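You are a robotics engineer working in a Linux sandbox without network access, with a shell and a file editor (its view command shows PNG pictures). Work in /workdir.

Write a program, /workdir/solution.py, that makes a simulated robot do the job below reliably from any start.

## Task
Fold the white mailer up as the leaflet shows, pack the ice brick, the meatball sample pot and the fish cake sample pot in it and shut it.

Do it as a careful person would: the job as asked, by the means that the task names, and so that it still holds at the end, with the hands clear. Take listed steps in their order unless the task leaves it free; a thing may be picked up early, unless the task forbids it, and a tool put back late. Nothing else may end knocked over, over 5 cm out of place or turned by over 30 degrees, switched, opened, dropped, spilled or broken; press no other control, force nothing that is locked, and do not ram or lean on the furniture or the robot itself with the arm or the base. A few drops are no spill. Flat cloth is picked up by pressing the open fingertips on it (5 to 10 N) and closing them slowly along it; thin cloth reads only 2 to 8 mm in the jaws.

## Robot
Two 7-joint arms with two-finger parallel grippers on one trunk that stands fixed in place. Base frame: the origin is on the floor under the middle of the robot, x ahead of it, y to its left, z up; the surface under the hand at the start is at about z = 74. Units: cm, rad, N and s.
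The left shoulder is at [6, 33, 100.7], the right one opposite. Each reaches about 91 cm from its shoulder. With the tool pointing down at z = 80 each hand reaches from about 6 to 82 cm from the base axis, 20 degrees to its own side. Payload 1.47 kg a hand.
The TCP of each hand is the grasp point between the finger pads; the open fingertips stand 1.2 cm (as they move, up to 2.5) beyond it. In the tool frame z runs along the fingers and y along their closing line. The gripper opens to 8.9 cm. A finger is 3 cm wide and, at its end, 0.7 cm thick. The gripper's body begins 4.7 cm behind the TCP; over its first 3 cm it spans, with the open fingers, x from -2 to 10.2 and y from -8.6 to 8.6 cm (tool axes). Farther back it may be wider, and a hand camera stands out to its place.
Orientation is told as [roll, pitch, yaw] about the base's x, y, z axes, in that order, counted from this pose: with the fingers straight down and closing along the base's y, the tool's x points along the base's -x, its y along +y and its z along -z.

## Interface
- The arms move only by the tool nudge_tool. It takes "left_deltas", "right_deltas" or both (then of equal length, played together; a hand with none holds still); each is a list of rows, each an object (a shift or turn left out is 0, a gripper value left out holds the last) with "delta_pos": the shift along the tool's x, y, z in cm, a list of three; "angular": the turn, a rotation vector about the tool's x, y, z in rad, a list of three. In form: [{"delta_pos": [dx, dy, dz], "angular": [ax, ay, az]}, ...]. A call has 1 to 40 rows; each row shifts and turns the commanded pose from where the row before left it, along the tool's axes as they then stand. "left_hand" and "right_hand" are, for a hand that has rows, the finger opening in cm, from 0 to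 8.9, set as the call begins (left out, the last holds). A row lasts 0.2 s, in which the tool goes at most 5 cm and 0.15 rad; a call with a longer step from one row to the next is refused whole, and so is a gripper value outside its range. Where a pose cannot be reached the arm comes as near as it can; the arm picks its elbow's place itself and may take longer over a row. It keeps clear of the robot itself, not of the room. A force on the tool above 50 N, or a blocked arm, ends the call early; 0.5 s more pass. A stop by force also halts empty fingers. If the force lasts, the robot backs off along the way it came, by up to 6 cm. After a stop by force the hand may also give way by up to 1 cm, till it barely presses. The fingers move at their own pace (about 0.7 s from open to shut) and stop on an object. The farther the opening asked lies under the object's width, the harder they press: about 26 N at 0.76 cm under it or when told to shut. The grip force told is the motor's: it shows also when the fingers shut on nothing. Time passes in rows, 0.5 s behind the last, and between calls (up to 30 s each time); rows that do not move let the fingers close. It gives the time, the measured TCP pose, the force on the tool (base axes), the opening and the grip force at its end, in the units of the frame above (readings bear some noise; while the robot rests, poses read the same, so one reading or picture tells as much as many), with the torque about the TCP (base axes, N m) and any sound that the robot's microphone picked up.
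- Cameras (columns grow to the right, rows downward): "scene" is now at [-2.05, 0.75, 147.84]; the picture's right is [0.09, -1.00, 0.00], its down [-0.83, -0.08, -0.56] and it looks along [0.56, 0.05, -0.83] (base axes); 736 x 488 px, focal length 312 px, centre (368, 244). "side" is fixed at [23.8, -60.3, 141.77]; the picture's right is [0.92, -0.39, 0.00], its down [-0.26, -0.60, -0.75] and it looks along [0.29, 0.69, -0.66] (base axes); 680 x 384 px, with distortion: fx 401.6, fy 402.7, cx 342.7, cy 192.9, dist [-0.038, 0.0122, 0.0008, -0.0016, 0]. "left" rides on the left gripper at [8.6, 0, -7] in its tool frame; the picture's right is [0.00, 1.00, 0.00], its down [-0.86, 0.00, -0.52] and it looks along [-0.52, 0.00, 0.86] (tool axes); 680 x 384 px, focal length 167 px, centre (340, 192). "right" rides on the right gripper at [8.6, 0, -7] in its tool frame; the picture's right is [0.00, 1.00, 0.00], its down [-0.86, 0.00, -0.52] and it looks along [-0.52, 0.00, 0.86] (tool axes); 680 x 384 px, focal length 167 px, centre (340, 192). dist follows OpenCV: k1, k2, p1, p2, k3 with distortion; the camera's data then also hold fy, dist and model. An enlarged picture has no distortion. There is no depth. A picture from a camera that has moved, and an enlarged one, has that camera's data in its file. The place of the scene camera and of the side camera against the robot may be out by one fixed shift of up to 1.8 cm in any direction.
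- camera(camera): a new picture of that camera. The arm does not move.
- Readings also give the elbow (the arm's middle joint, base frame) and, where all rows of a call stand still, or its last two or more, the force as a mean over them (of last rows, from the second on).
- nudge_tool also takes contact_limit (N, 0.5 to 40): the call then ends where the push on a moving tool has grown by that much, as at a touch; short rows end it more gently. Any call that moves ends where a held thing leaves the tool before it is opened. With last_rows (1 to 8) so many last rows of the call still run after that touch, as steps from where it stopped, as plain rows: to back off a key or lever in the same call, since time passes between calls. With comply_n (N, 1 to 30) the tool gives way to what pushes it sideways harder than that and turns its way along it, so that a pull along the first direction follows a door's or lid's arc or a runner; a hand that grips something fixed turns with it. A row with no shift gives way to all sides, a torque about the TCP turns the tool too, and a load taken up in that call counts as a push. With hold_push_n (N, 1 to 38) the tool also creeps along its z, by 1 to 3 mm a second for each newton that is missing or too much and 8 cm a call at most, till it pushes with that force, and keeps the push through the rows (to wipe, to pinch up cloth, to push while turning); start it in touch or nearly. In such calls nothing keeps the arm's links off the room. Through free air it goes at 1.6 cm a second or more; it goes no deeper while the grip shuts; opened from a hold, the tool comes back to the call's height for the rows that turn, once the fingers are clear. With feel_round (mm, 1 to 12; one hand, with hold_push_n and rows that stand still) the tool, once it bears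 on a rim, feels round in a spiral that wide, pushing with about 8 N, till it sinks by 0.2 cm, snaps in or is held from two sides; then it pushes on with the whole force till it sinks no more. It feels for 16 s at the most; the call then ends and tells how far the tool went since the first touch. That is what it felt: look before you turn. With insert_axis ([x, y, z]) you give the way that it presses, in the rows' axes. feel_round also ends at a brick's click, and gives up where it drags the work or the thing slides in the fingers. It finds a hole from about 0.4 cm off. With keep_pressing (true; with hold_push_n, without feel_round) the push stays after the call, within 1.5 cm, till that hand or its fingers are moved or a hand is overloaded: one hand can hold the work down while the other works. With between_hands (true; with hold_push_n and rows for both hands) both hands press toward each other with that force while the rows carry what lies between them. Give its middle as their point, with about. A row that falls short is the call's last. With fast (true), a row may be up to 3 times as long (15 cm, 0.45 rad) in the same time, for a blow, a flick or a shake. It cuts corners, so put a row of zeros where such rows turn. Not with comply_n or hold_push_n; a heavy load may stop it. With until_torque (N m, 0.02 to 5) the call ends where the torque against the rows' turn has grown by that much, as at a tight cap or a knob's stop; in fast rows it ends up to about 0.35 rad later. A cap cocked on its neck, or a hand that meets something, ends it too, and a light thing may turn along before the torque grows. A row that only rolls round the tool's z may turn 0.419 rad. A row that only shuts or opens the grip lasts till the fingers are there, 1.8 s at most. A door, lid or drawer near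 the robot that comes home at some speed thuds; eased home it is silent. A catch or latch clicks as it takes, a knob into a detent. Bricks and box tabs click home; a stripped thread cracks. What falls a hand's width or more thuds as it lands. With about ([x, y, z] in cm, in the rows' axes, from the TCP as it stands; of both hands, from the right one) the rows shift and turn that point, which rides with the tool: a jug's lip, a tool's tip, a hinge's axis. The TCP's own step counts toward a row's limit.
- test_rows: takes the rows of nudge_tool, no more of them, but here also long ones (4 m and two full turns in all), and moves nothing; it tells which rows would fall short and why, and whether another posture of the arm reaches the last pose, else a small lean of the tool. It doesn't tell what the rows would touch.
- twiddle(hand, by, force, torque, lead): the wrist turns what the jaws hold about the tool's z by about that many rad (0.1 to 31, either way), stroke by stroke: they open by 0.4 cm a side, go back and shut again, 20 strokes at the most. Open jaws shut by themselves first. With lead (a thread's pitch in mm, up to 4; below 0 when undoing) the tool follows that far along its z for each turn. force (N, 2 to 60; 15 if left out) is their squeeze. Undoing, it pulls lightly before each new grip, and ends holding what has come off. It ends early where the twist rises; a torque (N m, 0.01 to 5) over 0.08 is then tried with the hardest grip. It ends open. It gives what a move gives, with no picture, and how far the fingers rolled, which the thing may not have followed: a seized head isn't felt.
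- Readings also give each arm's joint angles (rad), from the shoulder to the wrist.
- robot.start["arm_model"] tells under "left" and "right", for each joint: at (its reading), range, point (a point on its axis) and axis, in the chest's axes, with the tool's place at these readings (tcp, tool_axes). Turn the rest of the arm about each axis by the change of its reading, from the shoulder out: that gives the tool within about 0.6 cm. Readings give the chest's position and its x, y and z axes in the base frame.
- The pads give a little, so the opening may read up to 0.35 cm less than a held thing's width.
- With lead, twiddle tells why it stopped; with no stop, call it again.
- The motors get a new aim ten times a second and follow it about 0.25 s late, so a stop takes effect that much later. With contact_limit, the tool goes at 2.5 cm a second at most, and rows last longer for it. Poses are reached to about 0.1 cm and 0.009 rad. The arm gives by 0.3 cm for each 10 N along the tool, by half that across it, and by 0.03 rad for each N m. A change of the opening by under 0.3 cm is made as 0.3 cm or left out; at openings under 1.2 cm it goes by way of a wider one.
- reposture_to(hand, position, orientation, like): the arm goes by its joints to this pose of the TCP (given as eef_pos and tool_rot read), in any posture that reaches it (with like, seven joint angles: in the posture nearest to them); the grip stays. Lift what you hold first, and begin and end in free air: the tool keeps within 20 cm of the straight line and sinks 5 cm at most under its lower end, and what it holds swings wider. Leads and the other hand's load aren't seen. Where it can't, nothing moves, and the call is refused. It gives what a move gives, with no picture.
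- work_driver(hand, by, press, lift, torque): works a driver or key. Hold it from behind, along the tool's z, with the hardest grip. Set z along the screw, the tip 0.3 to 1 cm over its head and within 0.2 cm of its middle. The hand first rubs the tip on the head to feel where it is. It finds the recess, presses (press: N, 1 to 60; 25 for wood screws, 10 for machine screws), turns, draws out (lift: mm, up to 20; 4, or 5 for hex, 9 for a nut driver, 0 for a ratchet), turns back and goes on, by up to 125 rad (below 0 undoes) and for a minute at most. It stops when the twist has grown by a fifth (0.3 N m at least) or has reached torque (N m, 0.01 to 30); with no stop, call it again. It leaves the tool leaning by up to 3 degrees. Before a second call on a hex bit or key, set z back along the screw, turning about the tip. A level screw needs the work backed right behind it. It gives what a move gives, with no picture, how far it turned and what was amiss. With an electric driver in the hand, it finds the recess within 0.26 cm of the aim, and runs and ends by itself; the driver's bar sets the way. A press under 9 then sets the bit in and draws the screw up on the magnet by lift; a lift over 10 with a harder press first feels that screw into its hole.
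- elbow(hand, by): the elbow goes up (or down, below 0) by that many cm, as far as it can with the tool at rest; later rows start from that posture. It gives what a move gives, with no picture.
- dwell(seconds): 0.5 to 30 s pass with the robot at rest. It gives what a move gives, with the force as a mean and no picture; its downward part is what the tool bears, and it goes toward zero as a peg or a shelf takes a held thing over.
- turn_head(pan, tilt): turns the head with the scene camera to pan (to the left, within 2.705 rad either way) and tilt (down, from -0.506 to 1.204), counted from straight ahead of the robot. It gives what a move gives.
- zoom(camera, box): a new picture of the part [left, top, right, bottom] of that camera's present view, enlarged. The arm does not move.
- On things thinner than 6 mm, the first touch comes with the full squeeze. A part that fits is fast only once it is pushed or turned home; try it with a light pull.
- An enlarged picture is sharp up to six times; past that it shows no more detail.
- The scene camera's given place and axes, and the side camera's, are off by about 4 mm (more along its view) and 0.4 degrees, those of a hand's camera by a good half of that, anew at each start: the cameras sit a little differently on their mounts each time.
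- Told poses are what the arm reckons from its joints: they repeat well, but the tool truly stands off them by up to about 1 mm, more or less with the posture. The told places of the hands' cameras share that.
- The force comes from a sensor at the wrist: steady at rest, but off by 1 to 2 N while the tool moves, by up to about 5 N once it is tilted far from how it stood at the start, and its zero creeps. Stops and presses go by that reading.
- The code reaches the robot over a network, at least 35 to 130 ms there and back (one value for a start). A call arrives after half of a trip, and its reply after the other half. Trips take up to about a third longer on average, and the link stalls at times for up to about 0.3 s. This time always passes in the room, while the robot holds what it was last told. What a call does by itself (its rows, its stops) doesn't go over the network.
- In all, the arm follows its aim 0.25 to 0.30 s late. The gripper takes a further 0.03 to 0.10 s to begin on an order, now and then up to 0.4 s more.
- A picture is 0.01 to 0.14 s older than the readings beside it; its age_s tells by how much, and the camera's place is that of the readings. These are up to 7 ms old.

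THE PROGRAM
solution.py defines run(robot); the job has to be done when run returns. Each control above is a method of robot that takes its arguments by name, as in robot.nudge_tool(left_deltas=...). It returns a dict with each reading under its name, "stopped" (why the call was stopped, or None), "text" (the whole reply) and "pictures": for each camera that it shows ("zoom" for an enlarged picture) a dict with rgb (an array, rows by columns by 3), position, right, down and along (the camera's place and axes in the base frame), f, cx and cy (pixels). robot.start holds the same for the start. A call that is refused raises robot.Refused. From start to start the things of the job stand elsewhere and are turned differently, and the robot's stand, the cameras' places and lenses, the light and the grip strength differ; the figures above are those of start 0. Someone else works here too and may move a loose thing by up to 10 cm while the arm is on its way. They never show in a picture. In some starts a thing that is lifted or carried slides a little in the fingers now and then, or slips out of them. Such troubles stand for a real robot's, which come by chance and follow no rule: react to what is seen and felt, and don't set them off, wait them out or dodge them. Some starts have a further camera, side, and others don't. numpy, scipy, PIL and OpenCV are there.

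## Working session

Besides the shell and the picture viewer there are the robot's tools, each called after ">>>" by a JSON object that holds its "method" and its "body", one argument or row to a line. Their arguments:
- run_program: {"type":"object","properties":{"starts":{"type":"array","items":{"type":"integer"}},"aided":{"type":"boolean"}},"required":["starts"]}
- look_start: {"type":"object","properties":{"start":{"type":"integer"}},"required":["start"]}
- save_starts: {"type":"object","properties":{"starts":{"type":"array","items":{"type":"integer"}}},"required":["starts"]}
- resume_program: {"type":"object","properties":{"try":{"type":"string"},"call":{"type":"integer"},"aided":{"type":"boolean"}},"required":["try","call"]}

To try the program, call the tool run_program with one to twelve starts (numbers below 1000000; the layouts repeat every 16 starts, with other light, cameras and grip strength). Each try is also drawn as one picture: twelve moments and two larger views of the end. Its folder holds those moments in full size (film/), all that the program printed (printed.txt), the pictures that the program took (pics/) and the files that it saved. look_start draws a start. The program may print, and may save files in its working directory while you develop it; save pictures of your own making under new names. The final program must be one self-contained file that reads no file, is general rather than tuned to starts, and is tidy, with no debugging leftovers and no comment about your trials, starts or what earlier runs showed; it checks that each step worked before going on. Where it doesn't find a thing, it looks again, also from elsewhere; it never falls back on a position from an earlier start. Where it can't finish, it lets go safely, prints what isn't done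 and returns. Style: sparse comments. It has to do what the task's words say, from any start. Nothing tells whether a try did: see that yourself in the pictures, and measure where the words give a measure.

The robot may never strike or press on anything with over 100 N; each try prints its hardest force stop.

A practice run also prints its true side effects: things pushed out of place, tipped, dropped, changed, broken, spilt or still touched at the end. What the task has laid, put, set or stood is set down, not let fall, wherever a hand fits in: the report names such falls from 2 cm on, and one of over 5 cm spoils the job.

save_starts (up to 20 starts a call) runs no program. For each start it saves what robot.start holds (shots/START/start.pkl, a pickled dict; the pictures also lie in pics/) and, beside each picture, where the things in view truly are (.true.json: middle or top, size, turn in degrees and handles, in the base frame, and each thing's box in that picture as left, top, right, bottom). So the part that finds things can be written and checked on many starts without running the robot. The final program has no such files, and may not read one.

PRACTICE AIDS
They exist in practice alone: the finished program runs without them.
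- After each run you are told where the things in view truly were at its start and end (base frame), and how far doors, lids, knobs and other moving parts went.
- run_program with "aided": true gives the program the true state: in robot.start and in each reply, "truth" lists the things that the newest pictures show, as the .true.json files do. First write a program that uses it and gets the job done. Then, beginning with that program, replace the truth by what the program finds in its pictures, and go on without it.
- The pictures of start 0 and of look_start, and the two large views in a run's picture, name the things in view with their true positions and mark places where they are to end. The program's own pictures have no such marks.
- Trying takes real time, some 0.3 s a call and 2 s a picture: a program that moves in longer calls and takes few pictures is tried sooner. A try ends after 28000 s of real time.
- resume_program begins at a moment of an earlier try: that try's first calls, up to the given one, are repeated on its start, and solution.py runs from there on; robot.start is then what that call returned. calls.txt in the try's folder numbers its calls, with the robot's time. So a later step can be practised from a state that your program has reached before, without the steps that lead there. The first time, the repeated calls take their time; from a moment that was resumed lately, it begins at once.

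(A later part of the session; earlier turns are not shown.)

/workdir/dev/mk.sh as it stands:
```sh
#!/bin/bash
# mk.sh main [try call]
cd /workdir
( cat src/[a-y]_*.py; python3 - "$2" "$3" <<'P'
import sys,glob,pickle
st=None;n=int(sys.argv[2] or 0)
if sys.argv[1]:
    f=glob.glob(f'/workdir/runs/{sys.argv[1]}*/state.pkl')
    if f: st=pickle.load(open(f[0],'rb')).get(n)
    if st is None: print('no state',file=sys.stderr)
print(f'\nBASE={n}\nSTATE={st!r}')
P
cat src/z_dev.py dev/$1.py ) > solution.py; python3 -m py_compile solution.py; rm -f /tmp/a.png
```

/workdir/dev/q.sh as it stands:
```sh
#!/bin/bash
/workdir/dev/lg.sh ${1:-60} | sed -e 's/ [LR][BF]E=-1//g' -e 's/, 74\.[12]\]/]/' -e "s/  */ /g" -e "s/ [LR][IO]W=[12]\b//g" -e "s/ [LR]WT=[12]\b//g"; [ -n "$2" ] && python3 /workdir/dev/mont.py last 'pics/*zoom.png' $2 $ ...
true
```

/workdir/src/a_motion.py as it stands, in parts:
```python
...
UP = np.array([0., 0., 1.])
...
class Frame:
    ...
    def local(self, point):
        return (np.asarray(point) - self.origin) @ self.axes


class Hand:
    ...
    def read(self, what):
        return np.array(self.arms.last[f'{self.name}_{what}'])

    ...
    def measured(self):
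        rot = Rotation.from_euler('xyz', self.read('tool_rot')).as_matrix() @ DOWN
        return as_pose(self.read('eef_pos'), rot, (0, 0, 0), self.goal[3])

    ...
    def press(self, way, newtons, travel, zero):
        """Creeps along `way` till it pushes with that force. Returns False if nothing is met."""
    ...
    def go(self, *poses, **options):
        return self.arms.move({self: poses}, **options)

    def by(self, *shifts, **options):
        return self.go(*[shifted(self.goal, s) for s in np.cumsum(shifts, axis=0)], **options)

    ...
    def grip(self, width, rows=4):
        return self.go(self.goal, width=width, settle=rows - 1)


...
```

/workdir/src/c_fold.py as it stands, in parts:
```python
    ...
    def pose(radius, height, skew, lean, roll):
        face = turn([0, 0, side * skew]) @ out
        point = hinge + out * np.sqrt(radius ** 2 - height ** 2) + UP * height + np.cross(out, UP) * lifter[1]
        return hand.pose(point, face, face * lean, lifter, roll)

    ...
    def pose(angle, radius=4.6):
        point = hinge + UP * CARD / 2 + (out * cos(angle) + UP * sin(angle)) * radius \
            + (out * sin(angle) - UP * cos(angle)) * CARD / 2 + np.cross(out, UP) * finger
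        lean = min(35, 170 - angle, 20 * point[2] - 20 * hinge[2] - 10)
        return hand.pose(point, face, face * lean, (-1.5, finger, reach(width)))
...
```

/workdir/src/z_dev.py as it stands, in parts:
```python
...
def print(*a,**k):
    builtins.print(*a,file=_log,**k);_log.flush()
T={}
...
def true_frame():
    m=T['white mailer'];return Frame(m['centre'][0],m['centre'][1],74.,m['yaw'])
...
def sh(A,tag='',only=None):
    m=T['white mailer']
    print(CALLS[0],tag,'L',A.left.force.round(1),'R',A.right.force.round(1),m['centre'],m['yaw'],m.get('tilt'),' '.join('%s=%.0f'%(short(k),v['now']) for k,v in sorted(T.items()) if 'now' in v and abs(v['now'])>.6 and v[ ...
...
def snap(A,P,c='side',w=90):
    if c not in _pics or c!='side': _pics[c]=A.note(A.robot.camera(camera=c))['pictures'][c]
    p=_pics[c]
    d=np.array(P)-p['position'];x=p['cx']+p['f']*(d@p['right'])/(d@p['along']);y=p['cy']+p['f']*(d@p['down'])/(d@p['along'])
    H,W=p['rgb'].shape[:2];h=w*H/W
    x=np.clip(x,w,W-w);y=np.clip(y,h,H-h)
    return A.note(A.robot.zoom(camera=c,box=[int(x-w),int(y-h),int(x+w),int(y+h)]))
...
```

```bash
cd /workdir; cat dev/f3.py; ls runs | tail -8; cat runs/038*/log.txt | cut -c1-260; ls runs/038*/ runs/038*/pics | head -60; cat dev/lg.sh dev/mont.py
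```

```text
def main(A):
    L,R=A.left,A.right
    B=true_frame();u,v=B.u,B.v
    s=1;P,H=L,R
    P.go(P.pose(B(s*23,0,8),u*s),width=5)
    hinge=B(9.33,0,0);out=u;length=11.17
    lifter=(-1.5,2.9,reach(5))
    def pose(r,h,skew):
        face=turn([0,0,skew])@out
        return P.pose(hinge+out*np.sqrt(r*r-h*h)+UP*h+np.cross(out,UP)*2.9,face,at=lifter)
    P.go(pose(length+.8,.6,-4),step=2,settle=2);zero=P.force
    for skew,h0,d in ((-4,0,.2),(-4,0,.35),(-4,0,.6),(-4,.1,.35),(-1.5,0,.35),(-10,0,.35),(-4,-.1,.5)):
        P.go(pose(length+.8,.6,skew),pose(length+.5,h0,skew),pose(length-d,h0,skew),step=.4,settle=2)
        print(skew,h0,d,'meas',(P.measured()-pose(length,0,skew))[:3],'F',(P.force-zero).round(1),end=' | ')
        for h in (.3,.8,2):
            P.go(pose(length-d,h,skew),step=.4,settle=1);print((P.force-zero).round(1)[1:],[T['right '+k]['now'] for k in('outer wall','wall top','inner wall')],end=' ')
        print();P.go(pose(length+1,1.5,skew))
031_start12
032_start12
033_start12
034_start12
035_start12
036_start12
037_start12
038_start12
83 tilt L [0.3 0.1 0.5] R [-0.5  0.4  0. ] [44.2, 2.8, 75.4] 90.0 6 BW=75 FW=85 LBE=-1 LFE=-1 LOW=3 LWT=1 RFE=80
85 down L [-0.3  1.7  0.1] R [ 0.  -1.2  0.5] [44.2, 2.8, 74.3] 90.0 1 BW=75 FW=89 LBE=-1 LFE=-1 LOW=1 LWT=1 RBE=84 RFE=80 RIW=6 ROW=11 RWT=6
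87 held L [-0.2  0.5 -0.4] R [-1.  -0.5 15.3] [44.1, 2.9, 74.2] 90.0 0 BW=75 FW=90 LBE=-1 LFE=-1 LOW=1 LWT=1 RBE=84 RFE=80 RIW=6 ROW=12 RWT=6
88 90 L [-0.1  1.1  0. ] R [ 0.5  0.7 13.8] [44.1, 2.8, 74.2] 90.0 0 BW=75 FW=91 LFE=-1 LOW=1 LWT=1 RBE=90 RFE=90 RIW=6 ROW=90 RWT=6
89 rel L [-0.2  0.5  0.4] R [ 1.7  2.  12.2] [44.1, 2.8, 74.2] 90.0 0 BW=75 FW=91 LBE=-1 LFE=-1 LOW=1 LWT=1 RFE=86 RIW=1
91 erect L [-0.5 -0.1  0.5] R [-0.6  0.  14.9] [44.1, 2.8, 74.2] 90.0 0 BW=89 FW=91 LBE=-1 LFE=-1 LOW=1 LWT=1 lid=2
92 rel L [-0.1  0.2  0.3] R [ 1.7  1.8 11.5] [44.1, 2.8, 74.2] 90.0 0 BW=83 FW=91 LBE=-1 LFE=-1 LOW=1 LWT=1 lid=1 RFE=86
95 r0 L [1.2 0.5 3.3] R [-1.5 -4.3 15.4] [44.2, 2.5, 74.1] 90.0 0 BW=82 FW=90 LFE=-1 LOW=1 LWT=1 RBE=84 RFE=88 RIW=21 ROW=65 RWT=32
96 105 L [-0.3  0.9  3.1] R [-1.2 -4.8 13.7] [44.2, 2.5, 74.1] 90.0 0 BW=82 FW=91 LFE=-1 LOW=1 lid=1 RBE=90 RFE=90 RIW=26 ROW=90 RWT=79
98 r125 L [-0.1  0.   2.7] R [-0.8 -3.9 13.5] [44.2, 2.6, 74.1] 90.0 0 BW=83 FW=91 LFE=-1 LOW=1 LWT=1 RBE=90 RFE=90 RIW=38 ROW=90 RWT=88
100 r140 L [-0.6 -2.   1.1] R [-0.2 -1.1 14.4] [44.2, 2.8, 74.2] 90.0 0 BW=84 FW=91 LFE=-1 LOW=1 LWT=1 RBE=89 RFE=90 RIW=47 ROW=90 RWT=91
104 r155 L [ 0.1 -2.4  0.9] R [-0.3 -0.7 13.6] [44.2, 2.8, 74.1] 90.0 0 BW=84 FW=91 LFE=-1 LOW=1 LWT=1 RBE=89 RFE=89 RIW=58 ROW=88 RWT=94
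106 r168 L [-0.2 -3.5  0.3] R [ 0.   1.5 11.9] [44.1, 3.0, 74.1] 90.0 0 BW=85 FW=91 LFE=-1 LOW=1 LWT=1 RBE=90 RFE=89 RIW=67 ROW=89 RWT=94
110 r180 L [ 0.7 -5.5  0.8] R [ 0.2  3.  11.6] [44.1, 3.1, 74.1] 90.0 0 BW=85 FW=91 LFE=-1 LOW=1 LWT=1 RBE=89 RFE=89 RIW=76 ROW=89 RWT=88
112 r180 L [-1.2 -1.8  3.1] R [ 0.3  2.7 11.4] [44.1, 3.1, 74.1] 90.0 0 BW=85 FW=91 LFE=-1 LOW=1 LWT=1 RBE=89 RFE=89 RIW=79 ROW=89 RWT=86
115 open L [-0.4 -0.4  0.5] R [ 0.5  2.8 10. ] [44.1, 3.0, 74.2] 90.0 0 BW=85 FW=91 LFE=-1 LOW=1 LWT=1 RBE=89 RFE=89 RIW=64 ROW=88 RWT=84
116 free L [-0.2  0.4  0.1] R [-0.4  1.2 11.2] [44.0, 2.9, 74.2] 90.0 0 BW=83 FW=91 LBE=-1 LFE=-1 LOW=1 LWT=1 lid=1 RIW=42 RWT=54
runs/038_start12/:
calls.txt
film
film.png
log.txt
pics
printed.txt
solution.py
state.pkl

runs/038_start12/pics:
132_left.json
132_left.png
133_zoom.json
133_zoom.png
138_left.json
138_left.png
139_zoom.json
139_zoom.png
145_left.json
145_left.png
146_zoom.json
146_zoom.png
149_left.json
149_left.png
150_zoom.json
150_zoom.png
#!/bin/bash
d=$(ls -d /workdir/runs/* | sort -t/ -k4 -n | tail -1); cat $d/log.txt | cut -c1-360 | head -${1:-70}
import sys,glob
from PIL import Image,ImageDraw
# mont.py run pattern cols [scale] [idx...]
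run=sorted(glob.glob(f'/workdir/runs/{sys.argv[1]}*'))[-1] if sys.argv[1]!='last' else sorted(glob.glob('/workdir/runs/*'),key=lambda s:int(s.split('/')[-1].split('_')[0]))[-1]
f=sorted(glob.glob(run+'/'+sys.argv[2]));c=int(sys.argv[3]);sc=float(sys.argv[4]) if len(sys.argv)>4 else 1
if len(sys.argv)>5: f=eval('f['+sys.argv[5]+']') if ':' in sys.argv[5] else [f[int(i)] for i in sys.argv[5].split(',')]
ims=[Image.open(x) for x in f];w=int(max(i.width for i in ims)*sc);h=int(max(i.height for i in ims)*sc)
W=Image.new('RGB',(w*c,h*((len(ims)+c-1)//c)))
for j,i in enumerate(ims):
    i=i.resize((int(i.width*sc),int(i.height*sc)),Image.LANCZOS);ImageDraw.Draw(i).text((3,3),f[j].split('/')[-1],fill=(255,0,0));W.paste(i,((j%c)*w,(j//c)*h))
W.save('/tmp/a.png');print(run,len(f),W.size)
```

View /workdir/start0/pics/000_scene.png

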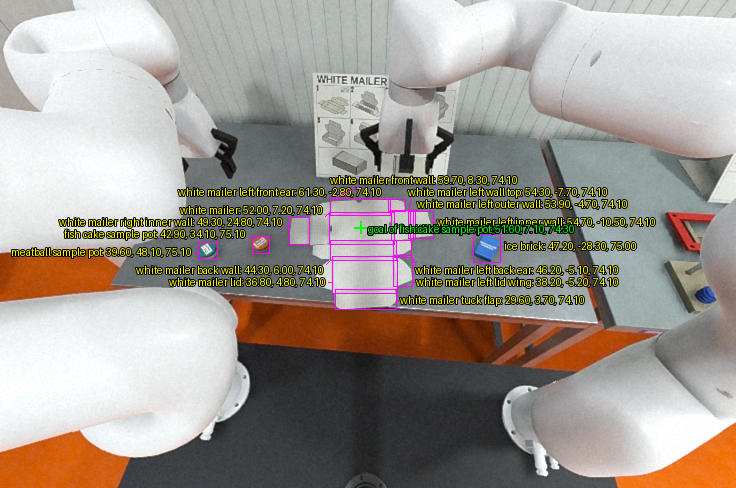

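```bash
cd /workdir; python3 dev/mont.py 038 'pics/*zoom.png' 2 0.9; cat runs/038*/calls.txt | tail -30 | cut -c1-200
```

```text
/workdir/runs/038_start12 4 (1224, 690)
89 217.8 s nudge_tool
90 222.1 s nudge_tool
91 224.1 s nudge_tool
92 225.9 s nudge_tool
93 229.5 s nudge_tool
94 231.9 s nudge_tool
95 235.1 s nudge_tool
96 238.5 s nudge_tool
97 239.5 s nudge_tool
98 240.7 s nudge_tool
99 241.5 s nudge_tool
100 242.7 s nudge_tool
101 242.7 s camera
102 242.8 s zoom
103 243.6 s nudge_tool
104 244.8 s nudge_tool
105 245.6 s nudge_tool
106 246.8 s nudge_tool
107 246.8 s camera
108 246.9 s zoom
109 247.7 s nudge_tool
110 249.4 s nudge_tool
111 250.2 s nudge_tool
112 251.2 s nudge_tool
113 251.3 s camera
114 251.3 s zoom
115 252.9 s nudge_tool
116 254.9 s nudge_tool
117 255.0 s camera
118 255.0 s zoom
```

View /tmp/a.png

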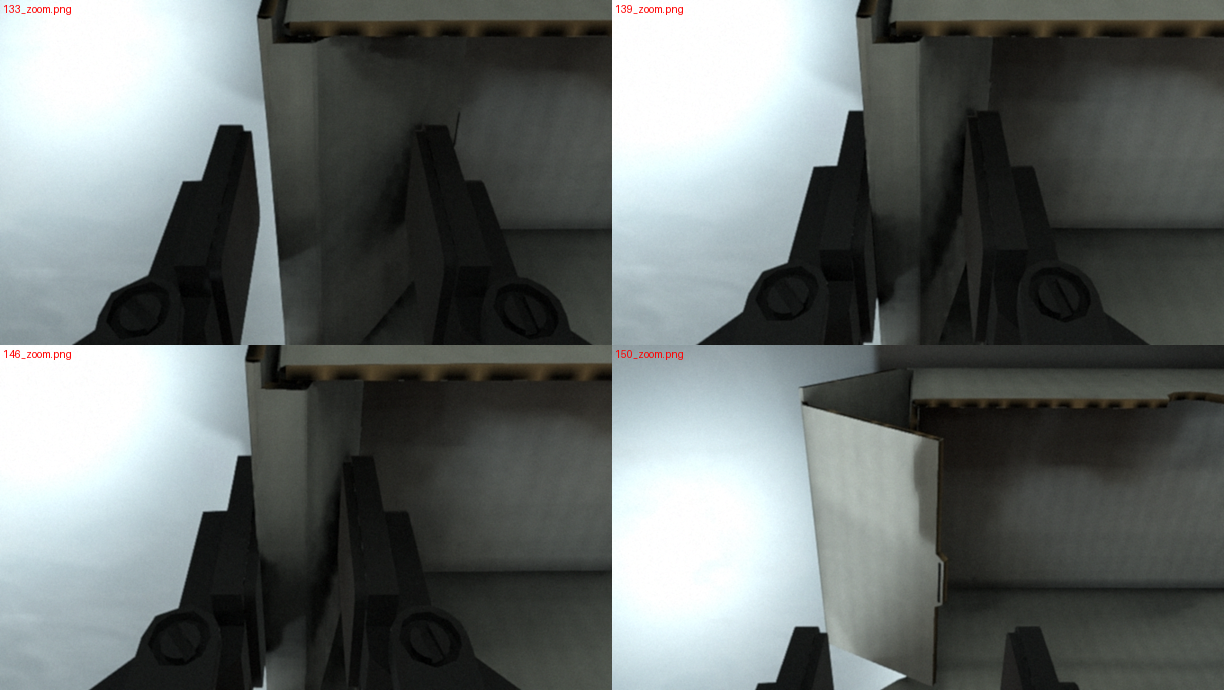

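```bash
cd /workdir; cat > dev/f4.py <<'E'
def main(A):
    L,R=A.left,A.right
    B=true_frame();u,v=B.u,B.v
    P=L;s=1
    print(P.width,P.read('grasp_force'),B.local(P.measured()[:3]))
    P.grip(0);sh(A,'grip0');print(P.width,P.read('grasp_force'),B.local(P.measured()[:3]))
    snap(A,B(s*9,0,3),P.name,100)
    P.grip(1.7);sh(A,'1.7');print(P.width)
    P.by(-UP*1.4,step=.5);sh(A,'deep');print(P.width,P.read('grasp_force'),B.local(P.measured()[:3]))
    P.grip(0);sh(A,'grip0');print(P.width,P.read('grasp_force'),B.local(P.measured()[:3]))
    snap(A,B(s*9,0,3),P.name,100)
    P.grip(4);sh(A,'open');snap(A,B(s*9,0,3),P.name,100);P.by(UP*10);sh(A,'free');snap(A,B(s*9,0,3),P.name,100)
E
dev/mk.sh f4 038 112
```

```text
(no output)
```

>>> {"method": "resume_program", "body": {
  "try": "038_start12",
  "call": 112,
  "aided": true
}}

```text
start 12: the program ran to its end; ended at 262 s after 14 calls; force stops 0; side effects: sample box front is still touched; picture: runs/039_start12/film.png
truly, at the start (base frame, cm): white mailer middle [44.2, 3.7, 74.1], turned -1.0 degrees; ice brick middle [48.2, -25.8, 75.0], turned -89.0 degrees; white mailer inside top [44.2, 4.1, 74.3], turned -1.0 degrees; meatball sample pot middle [48.3, 36.9, 75.1], turned -32.0 degrees; fish cake sample pot middle [33.8, 36.5, 75.1], turned 129.0 degrees; white mailer front wall middle [44.1, -4.1, 74.1], turned to 0.0 degrees (shut 90.0, open 0.0); white mailer right front ear middle [55.3, -4.1, 74.1], turned to -0.0 degrees (shut 90.0, open 0.0); white mailer left front ear middle [32.8, -3.8, 74.1], turned to -0.0 degrees (shut 90.0, open 0.0); white mailer right outer wall middle [56.2, 3.5, 74.1], turned to -0.0 degrees (shut 90.0, open 0.0); white mailer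 tuck flap middle [44.4, 26.4, 74.1], turned to -0.0 degrees (shut 90.0, open 0.0); white mailer right wall top middle [59.1, 3.5, 74.1], turned to -0.0 degrees (shut 90.0, open 0.0); white mailer left outer wall middle [32.2, 3.8, 74.1], turned to -0.0 degrees (shut 90.0, open 0.0); white mailer right lid wing middle [54.5, 19.1, 74.1], turned to 0.0 degrees (shut 90.0, open 0.0); white mailer back wall middle [44.2, 11.5, 74.1], turned to -0.0 degrees (shut 90.0, open 0.0); white mailer right inner wall middle [62.0, 3.5, 74.1], turned to -0.0 degrees (shut 90.0, open 0.0); white mailer left wall top middle [29.2, 3.9, 74.1], turned to -0.0 degrees (shut 90.0, open 0.0)
truly, at the end (base frame, cm): white mailer middle [44.1, 2.9, 74.2], turned 90.0 degrees; ice brick middle [48.2, -25.8, 75.0], turned -89.0 degrees; white mailer inside top [43.7, 2.9, 74.3], turned 90.0 degrees; meatball sample pot middle [48.3, 36.9, 75.1], turned -32.0 degrees; fish cake sample pot middle [33.8, 36.5, 75.1], turned 129.0 degrees; white mailer front wall middle [49.2, 2.9, 76.8], turned to 90.6 degrees (shut 90.0, open 0.0); white mailer left front ear middle [49.2, -8.3, 76.7], turned to -1.1 degrees (shut 90.0, open 0.0); white mailer right lid wing middle [37.9, 13.0, 84.5], turned to -0.0 degrees (shut 90.0, open 0.0); white mailer right wall top middle [44.1, 11.9, 79.5], turned to 78.4 degrees (shut 90.0, open 0.0); white mailer left outer wall middle [44.1, -9.1, 74.2], turned to 0.9 degrees (shut 90.0, open 0.0); white mailer right inner wall middle [44.1, 11.5, 77.0], turned to 100.7 degrees (shut 90.0, open 0.0); white mailer right outer wall middle [44.1, 12.3, 76.8], turned to 89.6 degrees (shut 90.0, open 0.0); white mailer right back ear middle [40.9, 11.9, 76.9],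 turned to 89.4 degrees (shut 90.0, open 0.0); white mailer left wall top middle [44.1, -12.1, 74.2], turned to 0.7 degrees (shut 90.0, open 0.0); white mailer right front ear middle [46.9, 11.9, 76.6], turned to 89.5 degrees (shut 90.0, open 0.0); white mailer lid middle [37.9, 2.9, 84.4], turned to 1.2 degrees (shut 90.0, open 0.0)
truly, parts that move: white mailer front wall turns from 90 (shut) to 0 (open) degrees: 0 at the start, 0 to 90.7 on the way, 90.6 at the end; white mailer right front ear turns from 90 (shut) to 0 (open) degrees: -0 at the start, -0 to 89.9 on the way, 89.5 at the end; white mailer left front ear turns from 90 (shut) to 0 (open) degrees: -0 at the start, -1.1 to -0 on the way, -1.1 at the end; white mailer right outer wall turns from 90 (shut) to 0 (open) degrees: -0 at the start, -0 to 90.4 on the way, 89.6 at the end; white mailer tuck flap turns from 90 (shut) to 0 (open) degrees: -0 at the start, -0 to 0.4 on the way, 0.4 at the end; white mailer right wall top turns from 90 (shut) to 0 (open) degrees: -0 at the start, -0 to 94.3 on the way, 78.4 at the end; white mailer left outer wall turns from 90 (shut) to 0 (open) degrees: -0 at the start, -0 to 2.6 on the way, 0.9 at the end; white mailer right lid wing turns from 90 (shut) to 0 (open) degrees: 0 at the start, 0 to 0 on the way, -0 at the end
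```

```bash
cd /workdir; dev/q.sh 40 2 0.9
```

```text
1.7 27.9 [ 8.65 -0.16 2.66]
113 grip0 L [-1.3 -1.9 3. ] R [ 0.1 2.6 11.3] [44.1, 3.1] 90.0 0 BW=85 FW=91 RBE=89 RFE=89 RIW=79 ROW=89 RWT=86
1.7 27.7 [ 8.66 -0.16 2.66]
116 1.7 L [-0.1 -3. -0.4] R [ 0.1 2.7 11.5] [44.1, 3.1] 90.0 0 BW=84 FW=91 RBE=89 RFE=89 RIW=79 ROW=89 RWT=86
1.81
117 deep L [-2.4 -0.7 14.9] R [ 0.6 3. 10.8] [44.1, 3.1] 90.0 0 BW=84 FW=91 RBE=89 RFE=89 RIW=77 ROW=89 RWT=87
1.96 7.7 [ 8.53 -0.45 1.98]
118 grip0 L [-3.5 2.1 16.5] R [ 0.3 2.7 11. ] [44.1, 3.1] 90.0 0 BW=84 FW=91 RBE=89 RFE=89 RIW=98 ROW=90 RWT=73
1.44 17.4 [ 8.74 -0.44 2. ]
121 open L [-0.2 0.2 -0.1] R [-1.3 -1.8 13.1] [44.1, 2.9] 90.0 0 BW=84 FW=91 RBE=89 RFE=90 RIW=101 ROW=90 RWT=78
124 free L [-0.1 0.2 0.2] R [ 0.1 1.7 11.9] [44.1, 2.9] 90.0 0 FW=91 lid=1 RBE=89 RFE=90 RIW=101 ROW=90 RWT=78
/workdir/runs/039_start12 4 (1224, 690)
```

View /tmp/a.png

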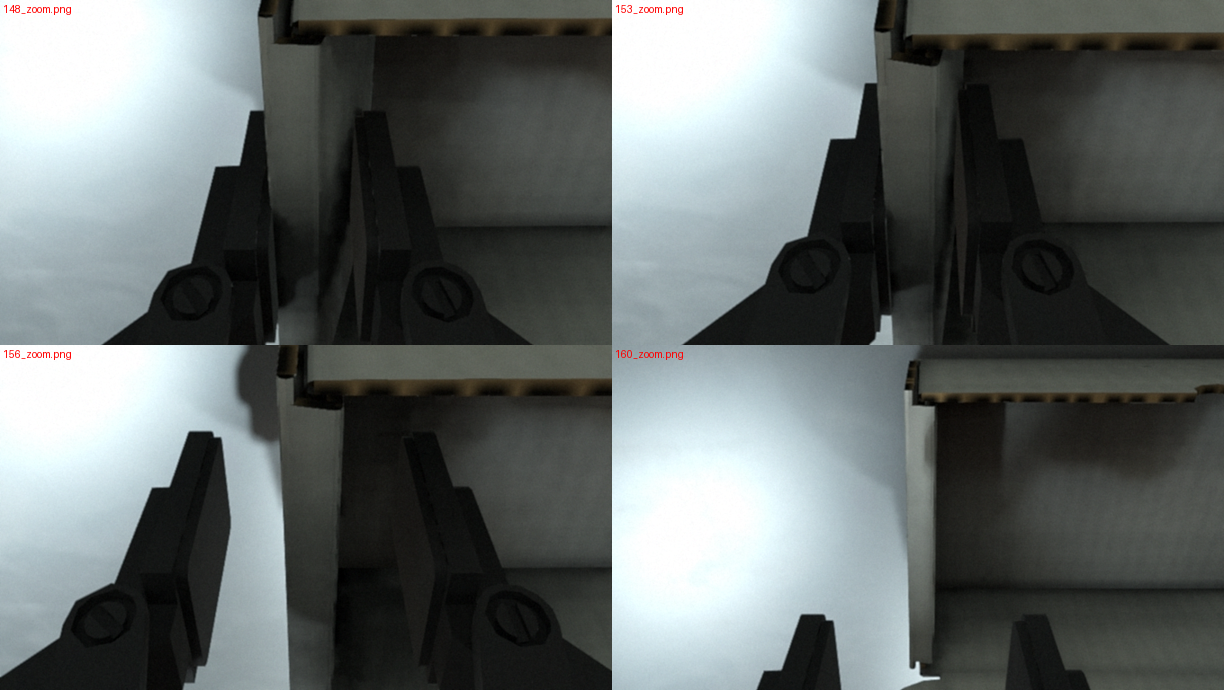

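```bash
cd /workdir; cat > dev/f4.py <<'E'
def main(A):
    L,R=A.left,A.right
    B=true_frame();u,v=B.u,B.v
    P=L;s=1
    def rep(t): sh(A,t);print(P.width,P.read('grasp_force'),B.local(P.measured()[:3]),[T['right '+k]['now'] for k in('outer wall','wall top','inner wall')])
    rep('start')
    P.go(P.pose(B(s*9.0,-.3,.7),-v),step=.5);rep('low')
    P.grip(0);rep('grip');print(A.last['text'][:1500]);print(A.last.keys())
    P.grip(4);rep('open');P.by(UP*8);rep('free')
    P.go(P.pose(B(s*9.0,-.3,7),-v),width=0)
    z=P.force
    P.go(P.pose(B(s*9.0,-.3,5.8),-v),step=.5)
    P.press(-UP,10,1,z);rep('press');print(A.last['text'][:600])
    P.by(UP*3);rep('free')
    P.go(P.pose(B(s*2,-1,12),u*-s),width=8)
    snap(A,B(s*8.7,0,.3),P.name,50)
E
dev/mk.sh f4 039 121
```

```text
(no output)
```

>>> {"method": "resume_program", "body": {
  "try": "039_start12",
  "call": 121,
  "aided": true
}}

```text
start 12: the program ran to its end; ended at 273 s after 9 calls; force stops 0; side effects: sample box front is still touched; picture: runs/040_start12/film.png
truly, at the start (base frame, cm): white mailer middle [44.2, 3.7, 74.1], turned -1.0 degrees; ice brick middle [48.2, -25.8, 75.0], turned -89.0 degrees; white mailer inside top [44.2, 4.1, 74.3], turned -1.0 degrees; meatball sample pot middle [48.3, 36.9, 75.1], turned -32.0 degrees; fish cake sample pot middle [33.8, 36.5, 75.1], turned 129.0 degrees; white mailer front wall middle [44.1, -4.1, 74.1], turned to 0.0 degrees (shut 90.0, open 0.0); white mailer right front ear middle [55.3, -4.1, 74.1], turned to -0.0 degrees (shut 90.0, open 0.0); white mailer left front ear middle [32.8, -3.8, 74.1], turned to -0.0 degrees (shut 90.0, open 0.0); white mailer right outer wall middle [56.2, 3.5, 74.1], turned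 to -0.0 degrees (shut 90.0, open 0.0); white mailer tuck flap middle [44.4, 26.4, 74.1], turned to -0.0 degrees (shut 90.0, open 0.0); white mailer right wall top middle [59.1, 3.5, 74.1], turned to -0.0 degrees (shut 90.0, open 0.0); white mailer left outer wall middle [32.2, 3.8, 74.1], turned to -0.0 degrees (shut 90.0, open 0.0); white mailer right lid wing middle [54.5, 19.1, 74.1], turned to 0.0 degrees (shut 90.0, open 0.0); white mailer back wall middle [44.2, 11.5, 74.1], turned to -0.0 degrees (shut 90.0, open 0.0); white mailer right inner wall middle [62.0, 3.5, 74.1], turned to -0.0 degrees (shut 90.0, open 0.0); white mailer left wall top middle [29.2, 3.9, 74.1], turned to -0.0 degrees (shut 90.0, open 0.0)
truly, at the end (base frame, cm): white mailer middle [44.1, 2.9, 74.2], turned 90.0 degrees; ice brick middle [48.2, -25.8, 75.0], turned -89.0 degrees; white mailer inside top [43.7, 2.9, 74.3], turned 90.0 degrees; meatball sample pot middle [48.3, 36.9, 75.1], turned -32.0 degrees; fish cake sample pot middle [33.8, 36.5, 75.1], turned 129.0 degrees; white mailer front wall middle [49.2, 2.9, 76.8], turned to 90.6 degrees (shut 90.0, open 0.0); white mailer left front ear middle [49.2, -8.3, 76.7], turned to -1.1 degrees (shut 90.0, open 0.0); white mailer right wall top middle [44.1, 11.9, 79.5], turned to 84.6 degrees (shut 90.0, open 0.0); white mailer right lid wing middle [38.6, 13.0, 84.5], turned to -0.0 degrees (shut 90.0, open 0.0); white mailer lid middle [38.6, 2.9, 84.4], turned to -0.5 degrees (shut 90.0, open 0.0); white mailer left outer wall middle [44.1, -9.1, 74.2], turned to 0.9 degrees (shut 90.0, open 0.0); white mailer right inner wall middle [44.1, 11.5, 76.9], turned to 94.6 degrees (shut 90.0, open 0.0); white mailer tuck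 flap middle [38.3, 2.9, 91.7], turned to 0.3 degrees (shut 90.0, open 0.0); white mailer right outer wall middle [44.1, 12.2, 76.8], turned to 89.5 degrees (shut 90.0, open 0.0); white mailer left wall top middle [44.1, -12.1, 74.2], turned to 0.7 degrees (shut 90.0, open 0.0); white mailer back wall middle [38.8, 2.9, 76.8], turned to 88.3 degrees (shut 90.0, open 0.0)
truly, parts that move: white mailer front wall turns from 90 (shut) to 0 (open) degrees: 0 at the start, 0 to 90.7 on the way, 90.6 at the end; white mailer right front ear turns from 90 (shut) to 0 (open) degrees: -0 at the start, -0 to -0 on the way, -0 at the end; white mailer left front ear turns from 90 (shut) to 0 (open) degrees: -0 at the start, -1.1 to -0 on the way, -1.1 at the end; white mailer right outer wall turns from 90 (shut) to 0 (open) degrees: -0 at the start, -0 to 90.4 on the way, 89.5 at the end; white mailer tuck flap turns from 90 (shut) to 0 (open) degrees: -0 at the start, -0 to 0.3 on the way, 0.3 at the end; white mailer right wall top turns from 90 (shut) to 0 (open) degrees: -0 at the start, -0 to 86.9 on the way, 84.6 at the end; white mailer left outer wall turns from 90 (shut) to 0 (open) degrees: -0 at the start, -0 to 0.9 on the way, 0.9 at the end; white mailer right lid wing turns from 90 (shut) to 0 (open) degrees: 0 at the start, 0 to 0 on the way, -0 at the end
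```

```bash
cd /workdir; dev/q.sh 60 2 0.9
```

```text
121 start L [-0.2 0.2 -0.1] R [-1.3 -1.8 13.1] [44.1, 2.9] 90.0 0 BW=84 FW=91 lid=1 RBE=89 RFE=90 RIW=101 ROW=90 RWT=78
4.03 0.0 [ 9.04 -0.37 2.02] [89.6, 77.8, 101.2]
122 low L [-0.1 0.5 0.5] R [ 0.3 2.4 11. ] [44.1, 2.9] 90.0 0 BW=84 FW=91 lid=1 RIW=101 ROW=90 RWT=78
4.03 0.1 [ 9.09 -0.27 0.7 ] [89.6, 78.2, 100.8]
123 grip L [ 0. -1.3 0.4] R [-0.2 1.4 12. ] [44.1, 2.9] 90.0 0 BW=84 FW=91 lid=1 RIW=102 ROW=90 RWT=79
0.93 27.8 [ 9.05 -0.25 0.69] [89.8, 79.0, 101.5]
t: 263.0
left_eef_pos: [44.35, 11.95, 77.12]
left_tool_rot: [0.0, -0.002, -3.142]
left_contact_force: [0.0, -1.3, 0.4]
left_mean force: [0.0, -0.63, 0.37]
left_wrist_torque: [-0.08, 0.0, 0.0]
left_width: 0.93
left_grasp_force: 27.8
left_joint angles: [0.463, 0.257, 0.038, 2.368, -0.017, 0.52, 0.515]
left_elbow: [17.11, 27.28, 127.71]
right_eef_pos: [49.09, -2.49, 77.31]
right_tool_rot: [-0.009, 0.002, 1.573]
right_contact_force: [-0.2, 1.4, 12.0]
right_mean force: [-0.14, 1.28, 12.05]
right_wrist_torque: [-0.21, -0.03, -0.03]
right_width: 0.3
right_grasp_force: 25.4
right_joint angles: [0.316, 0.497, 0.314, 2.007, -0.251, 0.667, 2.361]
right_elbow: [22.98, -25.81, 124.09]
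left joints allow a turn about the tool's z of: [4.363, -3.316]
chest position: [-0.03, -0.01, 100.69]
chest axes: [[1.0, 0.0, 0.0002], [0.0, 1.0, 0.0], [-0.0002, 0.0, 1.0]]
head pan, tilt: [0.021, 1.028]
dict_keys(['stopped', 'text', 't', 'left_eef_pos', 'left_tool_rot', 'left_contact_force', 'left_mean force', 'left_wrist_torque', 'left_width', 'left_grasp_force', 'left_joint angles', 'left_elbow', 'right_eef_pos', 'right_tool_rot', 'right_contact_force', 'right_mean force', 'right_wrist_torque', 'right_width', 'right_grasp_force', 'right_joint angles', 'ri
124 open L [-0.3 0.1 0.3] R [ 0.7 2.3 10.7] [44.1, 2.9] 90.0 0 BW=84 FW=91 lid=1 RIW=100 ROW=90 RWT=79
4.03 0.1 [ 9.05 -0.24 0.7 ] [89.6, 79.3, 99.8]
125 free L [-0.3 0.3 -0.3] R [-1. -0.2 13.3] [44.1, 2.9] 90.0 0 BW=84 FW=91 lid=1 RIW=100 ROW=90 RWT=79
4.03 0.1 [ 9.09 -0.18 8.67] [89.6, 79.3, 99.8]
NOTE ['heard: click']
128 press L [-3. 1.1 9.1] R [ 0.2 1. 11.8] [44.1, 2.9] 90.0 0 BW=88 FW=91 lid=1 RIW=95 ROW=90 RWT=84
0.0 21.5 [ 8.93 -0.26 5.64] [90.4, 84.5, 94.7]
t: 269.8
left_eef_pos: [44.36, 11.84, 82.07]
left_tool_rot: [0.003, 0.002, 3.141]
left_contact_force: [-3.0, 1.1, 9.1]
left_mean force: [-3.18, 1.04, 8.98]
left_wrist_torque: [-0.07, 0.14, 0.01]
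left_width: 0.0
left_grasp_force: 21.5
left_joint angles: [0.454, 0.133, 0.049, 2.351, -0.009, 0.656, 0.508]
left_elbow: [14.0, 28.82, 129.11]
right_eef_pos: [49.08, -2.52, 77.3]
right_tool_rot: [-0.009, 0.002, 1.573]
right_contact_force: [0.2, 1.0, 11.8]
right_mean force: [0.15, 1.16, 11.8]
right_wrist_torque: [-0.2, 0.0, -0.06]
right_width: 0.3
right_grasp_force: 25.1
right_joint angles: [0.316, 0.49
129 free L [-0.8 0.4 0.4] R [1. 2.5 9.7] [44.1, 2.9] 90.0 0 BW=88 FW=91 RIW=95 ROW=90 RWT=85
0.0 21.4 [ 9.09 -0.21 8.2 ] [89.5, 84.6, 94.6]
TROUBLE a move ended early: left hand out of reach, approached as far as the arm can: row 6 (row 6: the arm would meet the other arm; short by 0.5 cm and 0.087 rad)
130 L [-0.4 0.3 -0.2] R [ 0.6 1.9 10.8] [44.1, 2.9] 90.0 0 BW=88 FW=91 RIW=95 ROW=90 RWT=85
```

```bash
cd /workdir; for r in 029 030 031 032 036; do echo == $r; sed -n '/^def main/,$p' runs/${r}_*/solution.py; done; cat runs/032*/log.txt | cut -c1-200 | head -20; cat dev/rect.py | head -40
```

```text
== 029
def main(A):
    L,R=A.left,A.right
    P,H=R,L
    B=true_frame();u,v=B.u,B.v
    arc=pusher(P,B(-3.5,-5.15,0),-v,0)
    H.go(H.pose(B(5.5,-1,10),u),H.pose(B(5.5,.6,2),u))
    hold_down(H,B(5.5,.8,CARD),u);sh(A,'hold')
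    P.go(arc(70),*sweep(arc,70,144),step=1.2);sh(A,'144')
    A.dwell(30);sh(A,'30s');A.dwell(30);sh(A,'60s')
    P.go(*sweep(arc,144,75),step=1.2);sh(A,'rel')
    for a in (150,156,162):
        P.go(*sweep(arc,75,a),step=1.2);sh(A,a)
        A.dwell(12);sh(A,'12s')
        P.go(*sweep(arc,a,75),step=1.2);sh(A,'rel')
    A.dwell(20);sh(A,'20s')
    let_go(H);H.go(H.pose(B(5.5,-1,10),u),H.pose(B(5.5,-1,24),u));sh(A,'free')
    H.go(H.pose(B(0,22,26),v),H.pose(B(0,17,7),v,v*35))
    arc=pusher(H,B(0,5.15,0),v,0)
    H.go(arc(55,9),arc(65,5),arc(100),step=1.2);sh(A,'100')
    H.go(arc(65,5),step=1.2);sh(A,'rel')
== 030
def main(A):
    L,R=A.left,A.right
    P,H=R,L
    B=true_frame();u,v=B.u,B.v
    H.by(v*-2+UP*6);H.home()
    a=T['front wall']['now']
    def grasp(B,up=0): return P.pose(B(0,-5.15-2*cos(a),2+up),B.u,-B.v*(90-a))
    P.go(grasp(B,6),width=5);P.go(grasp(B),step=2);P.grip(0);sh(A,'pinch')
    C=Frame(44,0,74,90)
    P.go(*[grasp(Frame(*(B.origin+(C.origin-B.origin)*k),B.yaw+(90-B.yaw)*k)) for k in np.linspace(0,1,10)],step=1.5);sh(A,'turned')
    P.grip(4);P.by(UP*8);sh(A,'off')
    B=true_frame();u,v=B.u,B.v
    s=1;P,H=L,R
    H.go(H.pose(B(-s*5.5,-1,12),-u*s,-u*s*15),width=0)
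    hold_down(H,B(-s*5.5,-.3,CARD),-u*s,-u*s*15);sh(A,'hold')
    P.go(P.pose(B(s*20,0,14),-v,u*s*50),width=0)
    for t,name in ((1,'back wall'),(-1,'front wall')):
        e=ear_pusher(P,B,s,t,T[name]['now'])
        P.go(shifted(e(0,1.5),u*s*4+UP*2),e(0,1.5),step=3)
        P.go(*sweep(e,0,85),step=.9);sh(A,'85')
        P.go(*sweep(e,95,140),step=.9);sh(A,'140');snap(A,B(s*9,0,3),'right',150)
        A.dwell(8)
        P.go(*sweep(e,140,95),shifted(e(95),u*s*3),shifted(e(95),u*s*8+UP*2),step=1.2);sh(A,'rel')
    snap(A,B(s*9,0,3),'left',150)
== 031
def main(A):
    L,R=A.left,A.right
    B=true_frame();u,v=B.u,B.v
    s=1;P,H=L,R
    H.by(UP*1.5);hold_down(H,B(-s*5.5,-.3,CARD),-u*s,-u*s*15);sh(A,'hold')
    P.go(P.pose(B(s*23,0,8),u*s))
    get_under(P,B(s*9.33,0,0),u*s,11.17,3.5)
    arc=pusher(P,B(s*9.33,0,0),u*s)
    P.go(arc(18,9.8),arc(35,9.8),arc(55,9.6),arc(70,7),arc(80),step=.9);sh(A,'80')
    P.go(arc(92),step=.7,settle=2);sh(A,'92')
    P.go(arc(98),step=.7,settle=2);sh(A,'98');snap(A,B(s*9,0,3),'scene',100)
    A.dwell(8)
    P.go(*sweep(arc,98,60),arc(45,11),step=1.2);sh(A,'rel')
    P.by(u*s*4+UP*2)
    r=roller(P,B,s)
    P.go(P.pose(B(s*23,0,12),-v));sh(A,'turned')
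    def far(a,rad=9.3): return P.pose(B(s*(9.33+rad*cos(a)+.55+2.5),-.3,rad*sin(a)),-v,at=(0,0,reach(5)))
    P.go(shifted(far(50),u*s*3),far(50),far(70),r(0,5),step=1);sh(A,'r0')
    for a,w in ((30,5),(60,5),(90,5),(110,5),(125,4.4),(140,3.6),(155,2.7),(168,1.9),(180,1.3),(180,.6)):
        P.go(r(a,w),step=.7);P.grip(w,2);sh(A,f'r{a}')
        if a in(90,140,180):snap(A,B(s*9,0,3),'left',150)
    P.grip(4);sh(A,'open');P.by(UP*10);sh(A,'free');snap(A,B(s*9,0,3),'left',100)
== 032
def main(A):
    L,R=A.left,A.right
    P,H=R,L
    B=true_frame();u,v=B.u,B.v
    H.by(v*-2+UP*6);H.home()
    a=T['front wall']['now']
    def grasp(B,up=0): return P.pose(B(0,-5.15-2*cos(a),2+up),B.u,-B.v*(90-a))
    P.go(grasp(B,6),width=5);P.go(grasp(B),step=2);P.grip(0);sh(A,'pinch')
    C=Frame(44,3,74,90)
    P.go(*[grasp(Frame(*(B.origin+(C.origin-B.origin)*k),B.yaw+(90-B.yaw)*k)) for k in np.linspace(0,1,10)],step=1.5);sh(A,'turned')
    P.grip(4);P.by(UP*8);P.home();sh(A,'off')
    B=true_frame();u,v=B.u,B.v
    s=1;P,H=L,R
    H.go(H.pose(B(-s*5.5,-1,12),-u*s,-u*s*15),width=0)
    hold_down(H,B(-s*5.5,-.3,CARD),-u*s,-u*s*15);sh(A,'hold')
    P.go(P.pose(B(s*20,0,14),-v,u*s*50),width=0)
    for t,name in ((1,'back wall'),(-1,'front wall')):
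        e=ear_pusher(P,B,s,t,T[name]['now'])
        P.go(shifted(e(0,1.5),u*s*4+UP*2),e(0,1.5),step=3)
        P.go(*sweep(e,0,85),*sweep(e,95,138),step=.9);sh(A,'140')
        A.dwell(8)
        P.go(*sweep(e,138,95),shifted(e(95),u*s*3),shifted(e(95),u*s*8+UP*2),step=1.2);sh(A,'rel')
    P.go(P.pose(B(s*23,0,8),u*s))
    get_under(P,B(s*9.33,0,0),u*s,11.17,3.5)
    arc=pusher(P,B(s*9.33,0,0),u*s)
    P.go(arc(18,9.8),arc(35,9.8),arc(55,9.6),arc(70,7),arc(80),step=.9);sh(A,'80')
    P.go(arc(92),step=.7,settle=2);sh(A,'92')
    P.go(arc(98),step=.7,settle=2);sh(A,'98');snap(A,B(s*9,0,3),'scene',100)
    A.dwell(8)
    P.go(*sweep(arc,98,60),arc(45,11),step=1.2);sh(A,'rel')
    P.by(u*s*4+UP*2)
    r=roller(P,B,s)
    P.go(P.pose(B(s*23,0,12),-v));sh(A,'turned')
    def far(a,rad=9.3): return P.pose(B(s*(9.33+rad*cos(a)+.55+2.5),-.3,rad*sin(a)),-v,at=(0,0,reach(5)))
    P.go(shifted(far(50),u*s*3),far(50),far(70),r(0,5),step=1);sh(A,'r0')
    for a,w in ((30,5),(60,5),(90,5),(110,5),(125,4.4),(140,3.6),(155,2.7),(168,1.9),(180,1.3),(180,.6)):
        P.go(r(a,w),step=.7);P.grip(w,2);sh(A,f'r{a}')
        if a in(90,140,180):snap(A,B(s*9,0,3),'left',150)
    P.grip(4);sh(A,'open');P.by(UP*10);sh(A,'free');snap(A,B(s*9,0,3),'left',100)
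== 036
def main(A):
    L,R=A.left,A.right
    B=true_frame();u,v=B.u,B.v
    let_go(R);R.go(R.pose(B(-5.5,-2,12),-u))
    hold(R,B,1);erect(L,B,1)
    side(L,R,B,1,20.4)
55 pinch L [-0.2  0.4  0.1] R [-0.4  0.1  0.6] [44.1, 3.9, 74.2] -2.0 0 BW=72 FW=81 LBE=-1 LFE=-1 RBE=-1 RFE=-1
56 turned L [0.  0.3 0.3] R [0.  0.4 0.6] [44.2, 2.9, 74.2] 90.0 0 BW=72 FW=81 LBE=-1 LFE=-1 RBE=-1 RFE=-1
59 off L [0.2 0.3 0.4] R [ 0.   0.1 -0.3] [44.1, 2.9, 74.1] 90.0 0 RBE=-1 RFE=-1
64 hold L [-0.2  0.9  0.2] R [ 0.4  0.  25.9] [44.2, 2.9, 74.1] 90.0 0 BW=72 FW=81 LBE=-1 LFE=-1 RFE=-1
67 140 L [0.2 1.3 0. ] R [ 0.1  0.  25.9] [44.2, 2.9, 74.1] 90.0 0 BW=76 FW=81 LBE=-1 LFE=-1 RBE=142 RFE=-1
69 rel L [-0.2  0.2  0.2] R [ 0.3 -0.1 26.1] [44.1, 2.9, 74.1] 90.0 0 BW=75 FW=81 LBE=-1 LFE=-1 RBE=84 RFE=-1
71 140 L [-0.6  1.3  0.4] R [ 0.4  0.  25.5] [44.1, 2.9, 74.1] 90.0 0 BW=75 FW=76 LBE=-1 LFE=-1 RBE=84 RFE=136
73 rel L [-0.4  0.3  0.5] R [ 0.3 -0.4 26.4] [44.1, 2.9, 74.1] 90.0 0 BW=75 FW=76 LBE=-1 LFE=-1 RBE=84 RFE=80
82 edge [ 0.   -0.46  0.12] [-0.05  0.25 -0.04] L [-0.1  4.6  0.3] R [ 0.1 -0.3 26. ] [44.1, 2.9, 74.1] 90.0 0 BW=75 FW=76 LBE=-1 LFE=-1
83 walk L [-0.3  0.8  0.3] R [-0.2 -0.4 26.4] [44.2, 2.9, 74.1] 90.0 0 BW=75 FW=76 LBE=-1 LFE=-1 RFE=80
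84 80 L [-0.1  0.1  0.5] R [ 0.3  0.  25.4] [44.2, 2.9, 74.1] 90.0 0 BW=75 FW=76 LBE=-1 LFE=-1 RBE=84 RFE=80
85 92 L [-0.1  0.5  0.6] R [ 0.  -0.2 26.3] [44.2, 2.9, 74.1] 90.0 0 BW=75 FW=76 LBE=-1 LFE=-1 RBE=84 RFE=80
86 98 L [-0.1  0.3  0.2] R [ 0.  -0.2 26. ] [44.2, 2.9, 74.1] 90.0 0 BW=75 FW=76 LBE=-1 LFE=-1 RBE=84 RFE=80
90 rel L [-0.4  0.2  0.4] R [ 0.  -0.4 26.3] [44.1, 2.9, 74.1] 90.0 0 BW=75 FW=76 LBE=-1 LFE=-1
92 turned L [-0.2  0.5  0.5] R [ 0.3  0.  25.5] [44.1, 2.9, 74.1] 90.0 0 BW=75 FW=76 LBE=-1 LFE=-1
93 r0 L [-0.5  0.3  0. ] R [ 0.1 -0.3 26.2] [44.1, 2.9, 74.1] 90.0 0 BW=75 FW=76 LBE=-1 LFE=-1 RBE=84 RFE=80
95 r30 L [-0.6  0.6  0.1] R [ 0.1 -0.2 26.3] [44.1, 2.9, 74.1] 90.0 0 BW=75 FW=76 LBE=-1 LFE=-1 RBE=84 RFE=80
97 r60 L [0.  0.1 0.7] R [ 0.2 -0.4 26.2] [44.1, 2.9, 74.1] 90.0 0 BW=75 FW=76 LBE=-1 LFE=-1 RBE=84 RFE=80
99 r90 L [-0.2  0.1  0.1] R [ 0.  -0.1 26.3] [44.1, 2.9, 74.1] 90.0 0 BW=75 FW=76 LBE=-1 LFE=-1 RBE=84 RFE=80
103 r110 L [0.1 0.2 0.3] R [ 0.2 -0.1 26.3] [44.1, 2.9, 74.1] 90.0 0 BW=75 FW=76 LBE=-1 LFE=-1 RBE=84 RFE=80
import json,glob,numpy as np,cv2
def load(f):
    j=json.load(open(f+'.json'));j['rgb']=cv2.imread(f+'.png');return j
def proj(p,P):
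    d=P-np.array(p['position']);z=d@np.array(p['along'])
    return np.stack([p['cx']+p['f']*(d@np.array(p['right']))/z,p['cy']+p['f']*(d@np.array(p['down']))/z],-1)
S=32
u,v=np.meshgrid(np.arange(-23*S,23*S)/S,-np.arange(-27*S,13*S)/S)
P=np.stack([41.3+v,1.4-u,74.3+0*u],-1)
out=None
for k in (6,7,8,9):
    p=load(f'runs/002_start14/pics/00{k}_zoom');q=proj(p,P).astype(np.float32)
    im=cv2.remap(p['rgb'],q[...,0]-.5,q[...,1]-.5,cv2.INTER_CUBIC)
    ok=(q[...,0]>2)&(q[...,0]<733)&(q[...,1]>2)&(q[...,1]<485)
    if out is None: out=im
    else: out[ok]=im[ok]
cv2.imwrite('/tmp/rect_raw.png',out)
for x in range(-22,23,2):
    cv2.line(out,((x+23)*S,0),((x+23)*S,40*S),(0,0,255) if x==0 else (255,150,0),1);cv2.putText(out,str(x),((x+23)*S+2,12),0,.45,(0,255,255))
for y in range(-12,27,2):
    cv2.line(out,(0,(27-y)*S),(46*S,(27-y)*S),(0,0,255) if y==0 else (255,150,0),1);cv2.putText(out,str(y),(2,(27-y)*S-2),0,.45,(0,255,255))
cv2.imwrite('/tmp/a.png',out)
```

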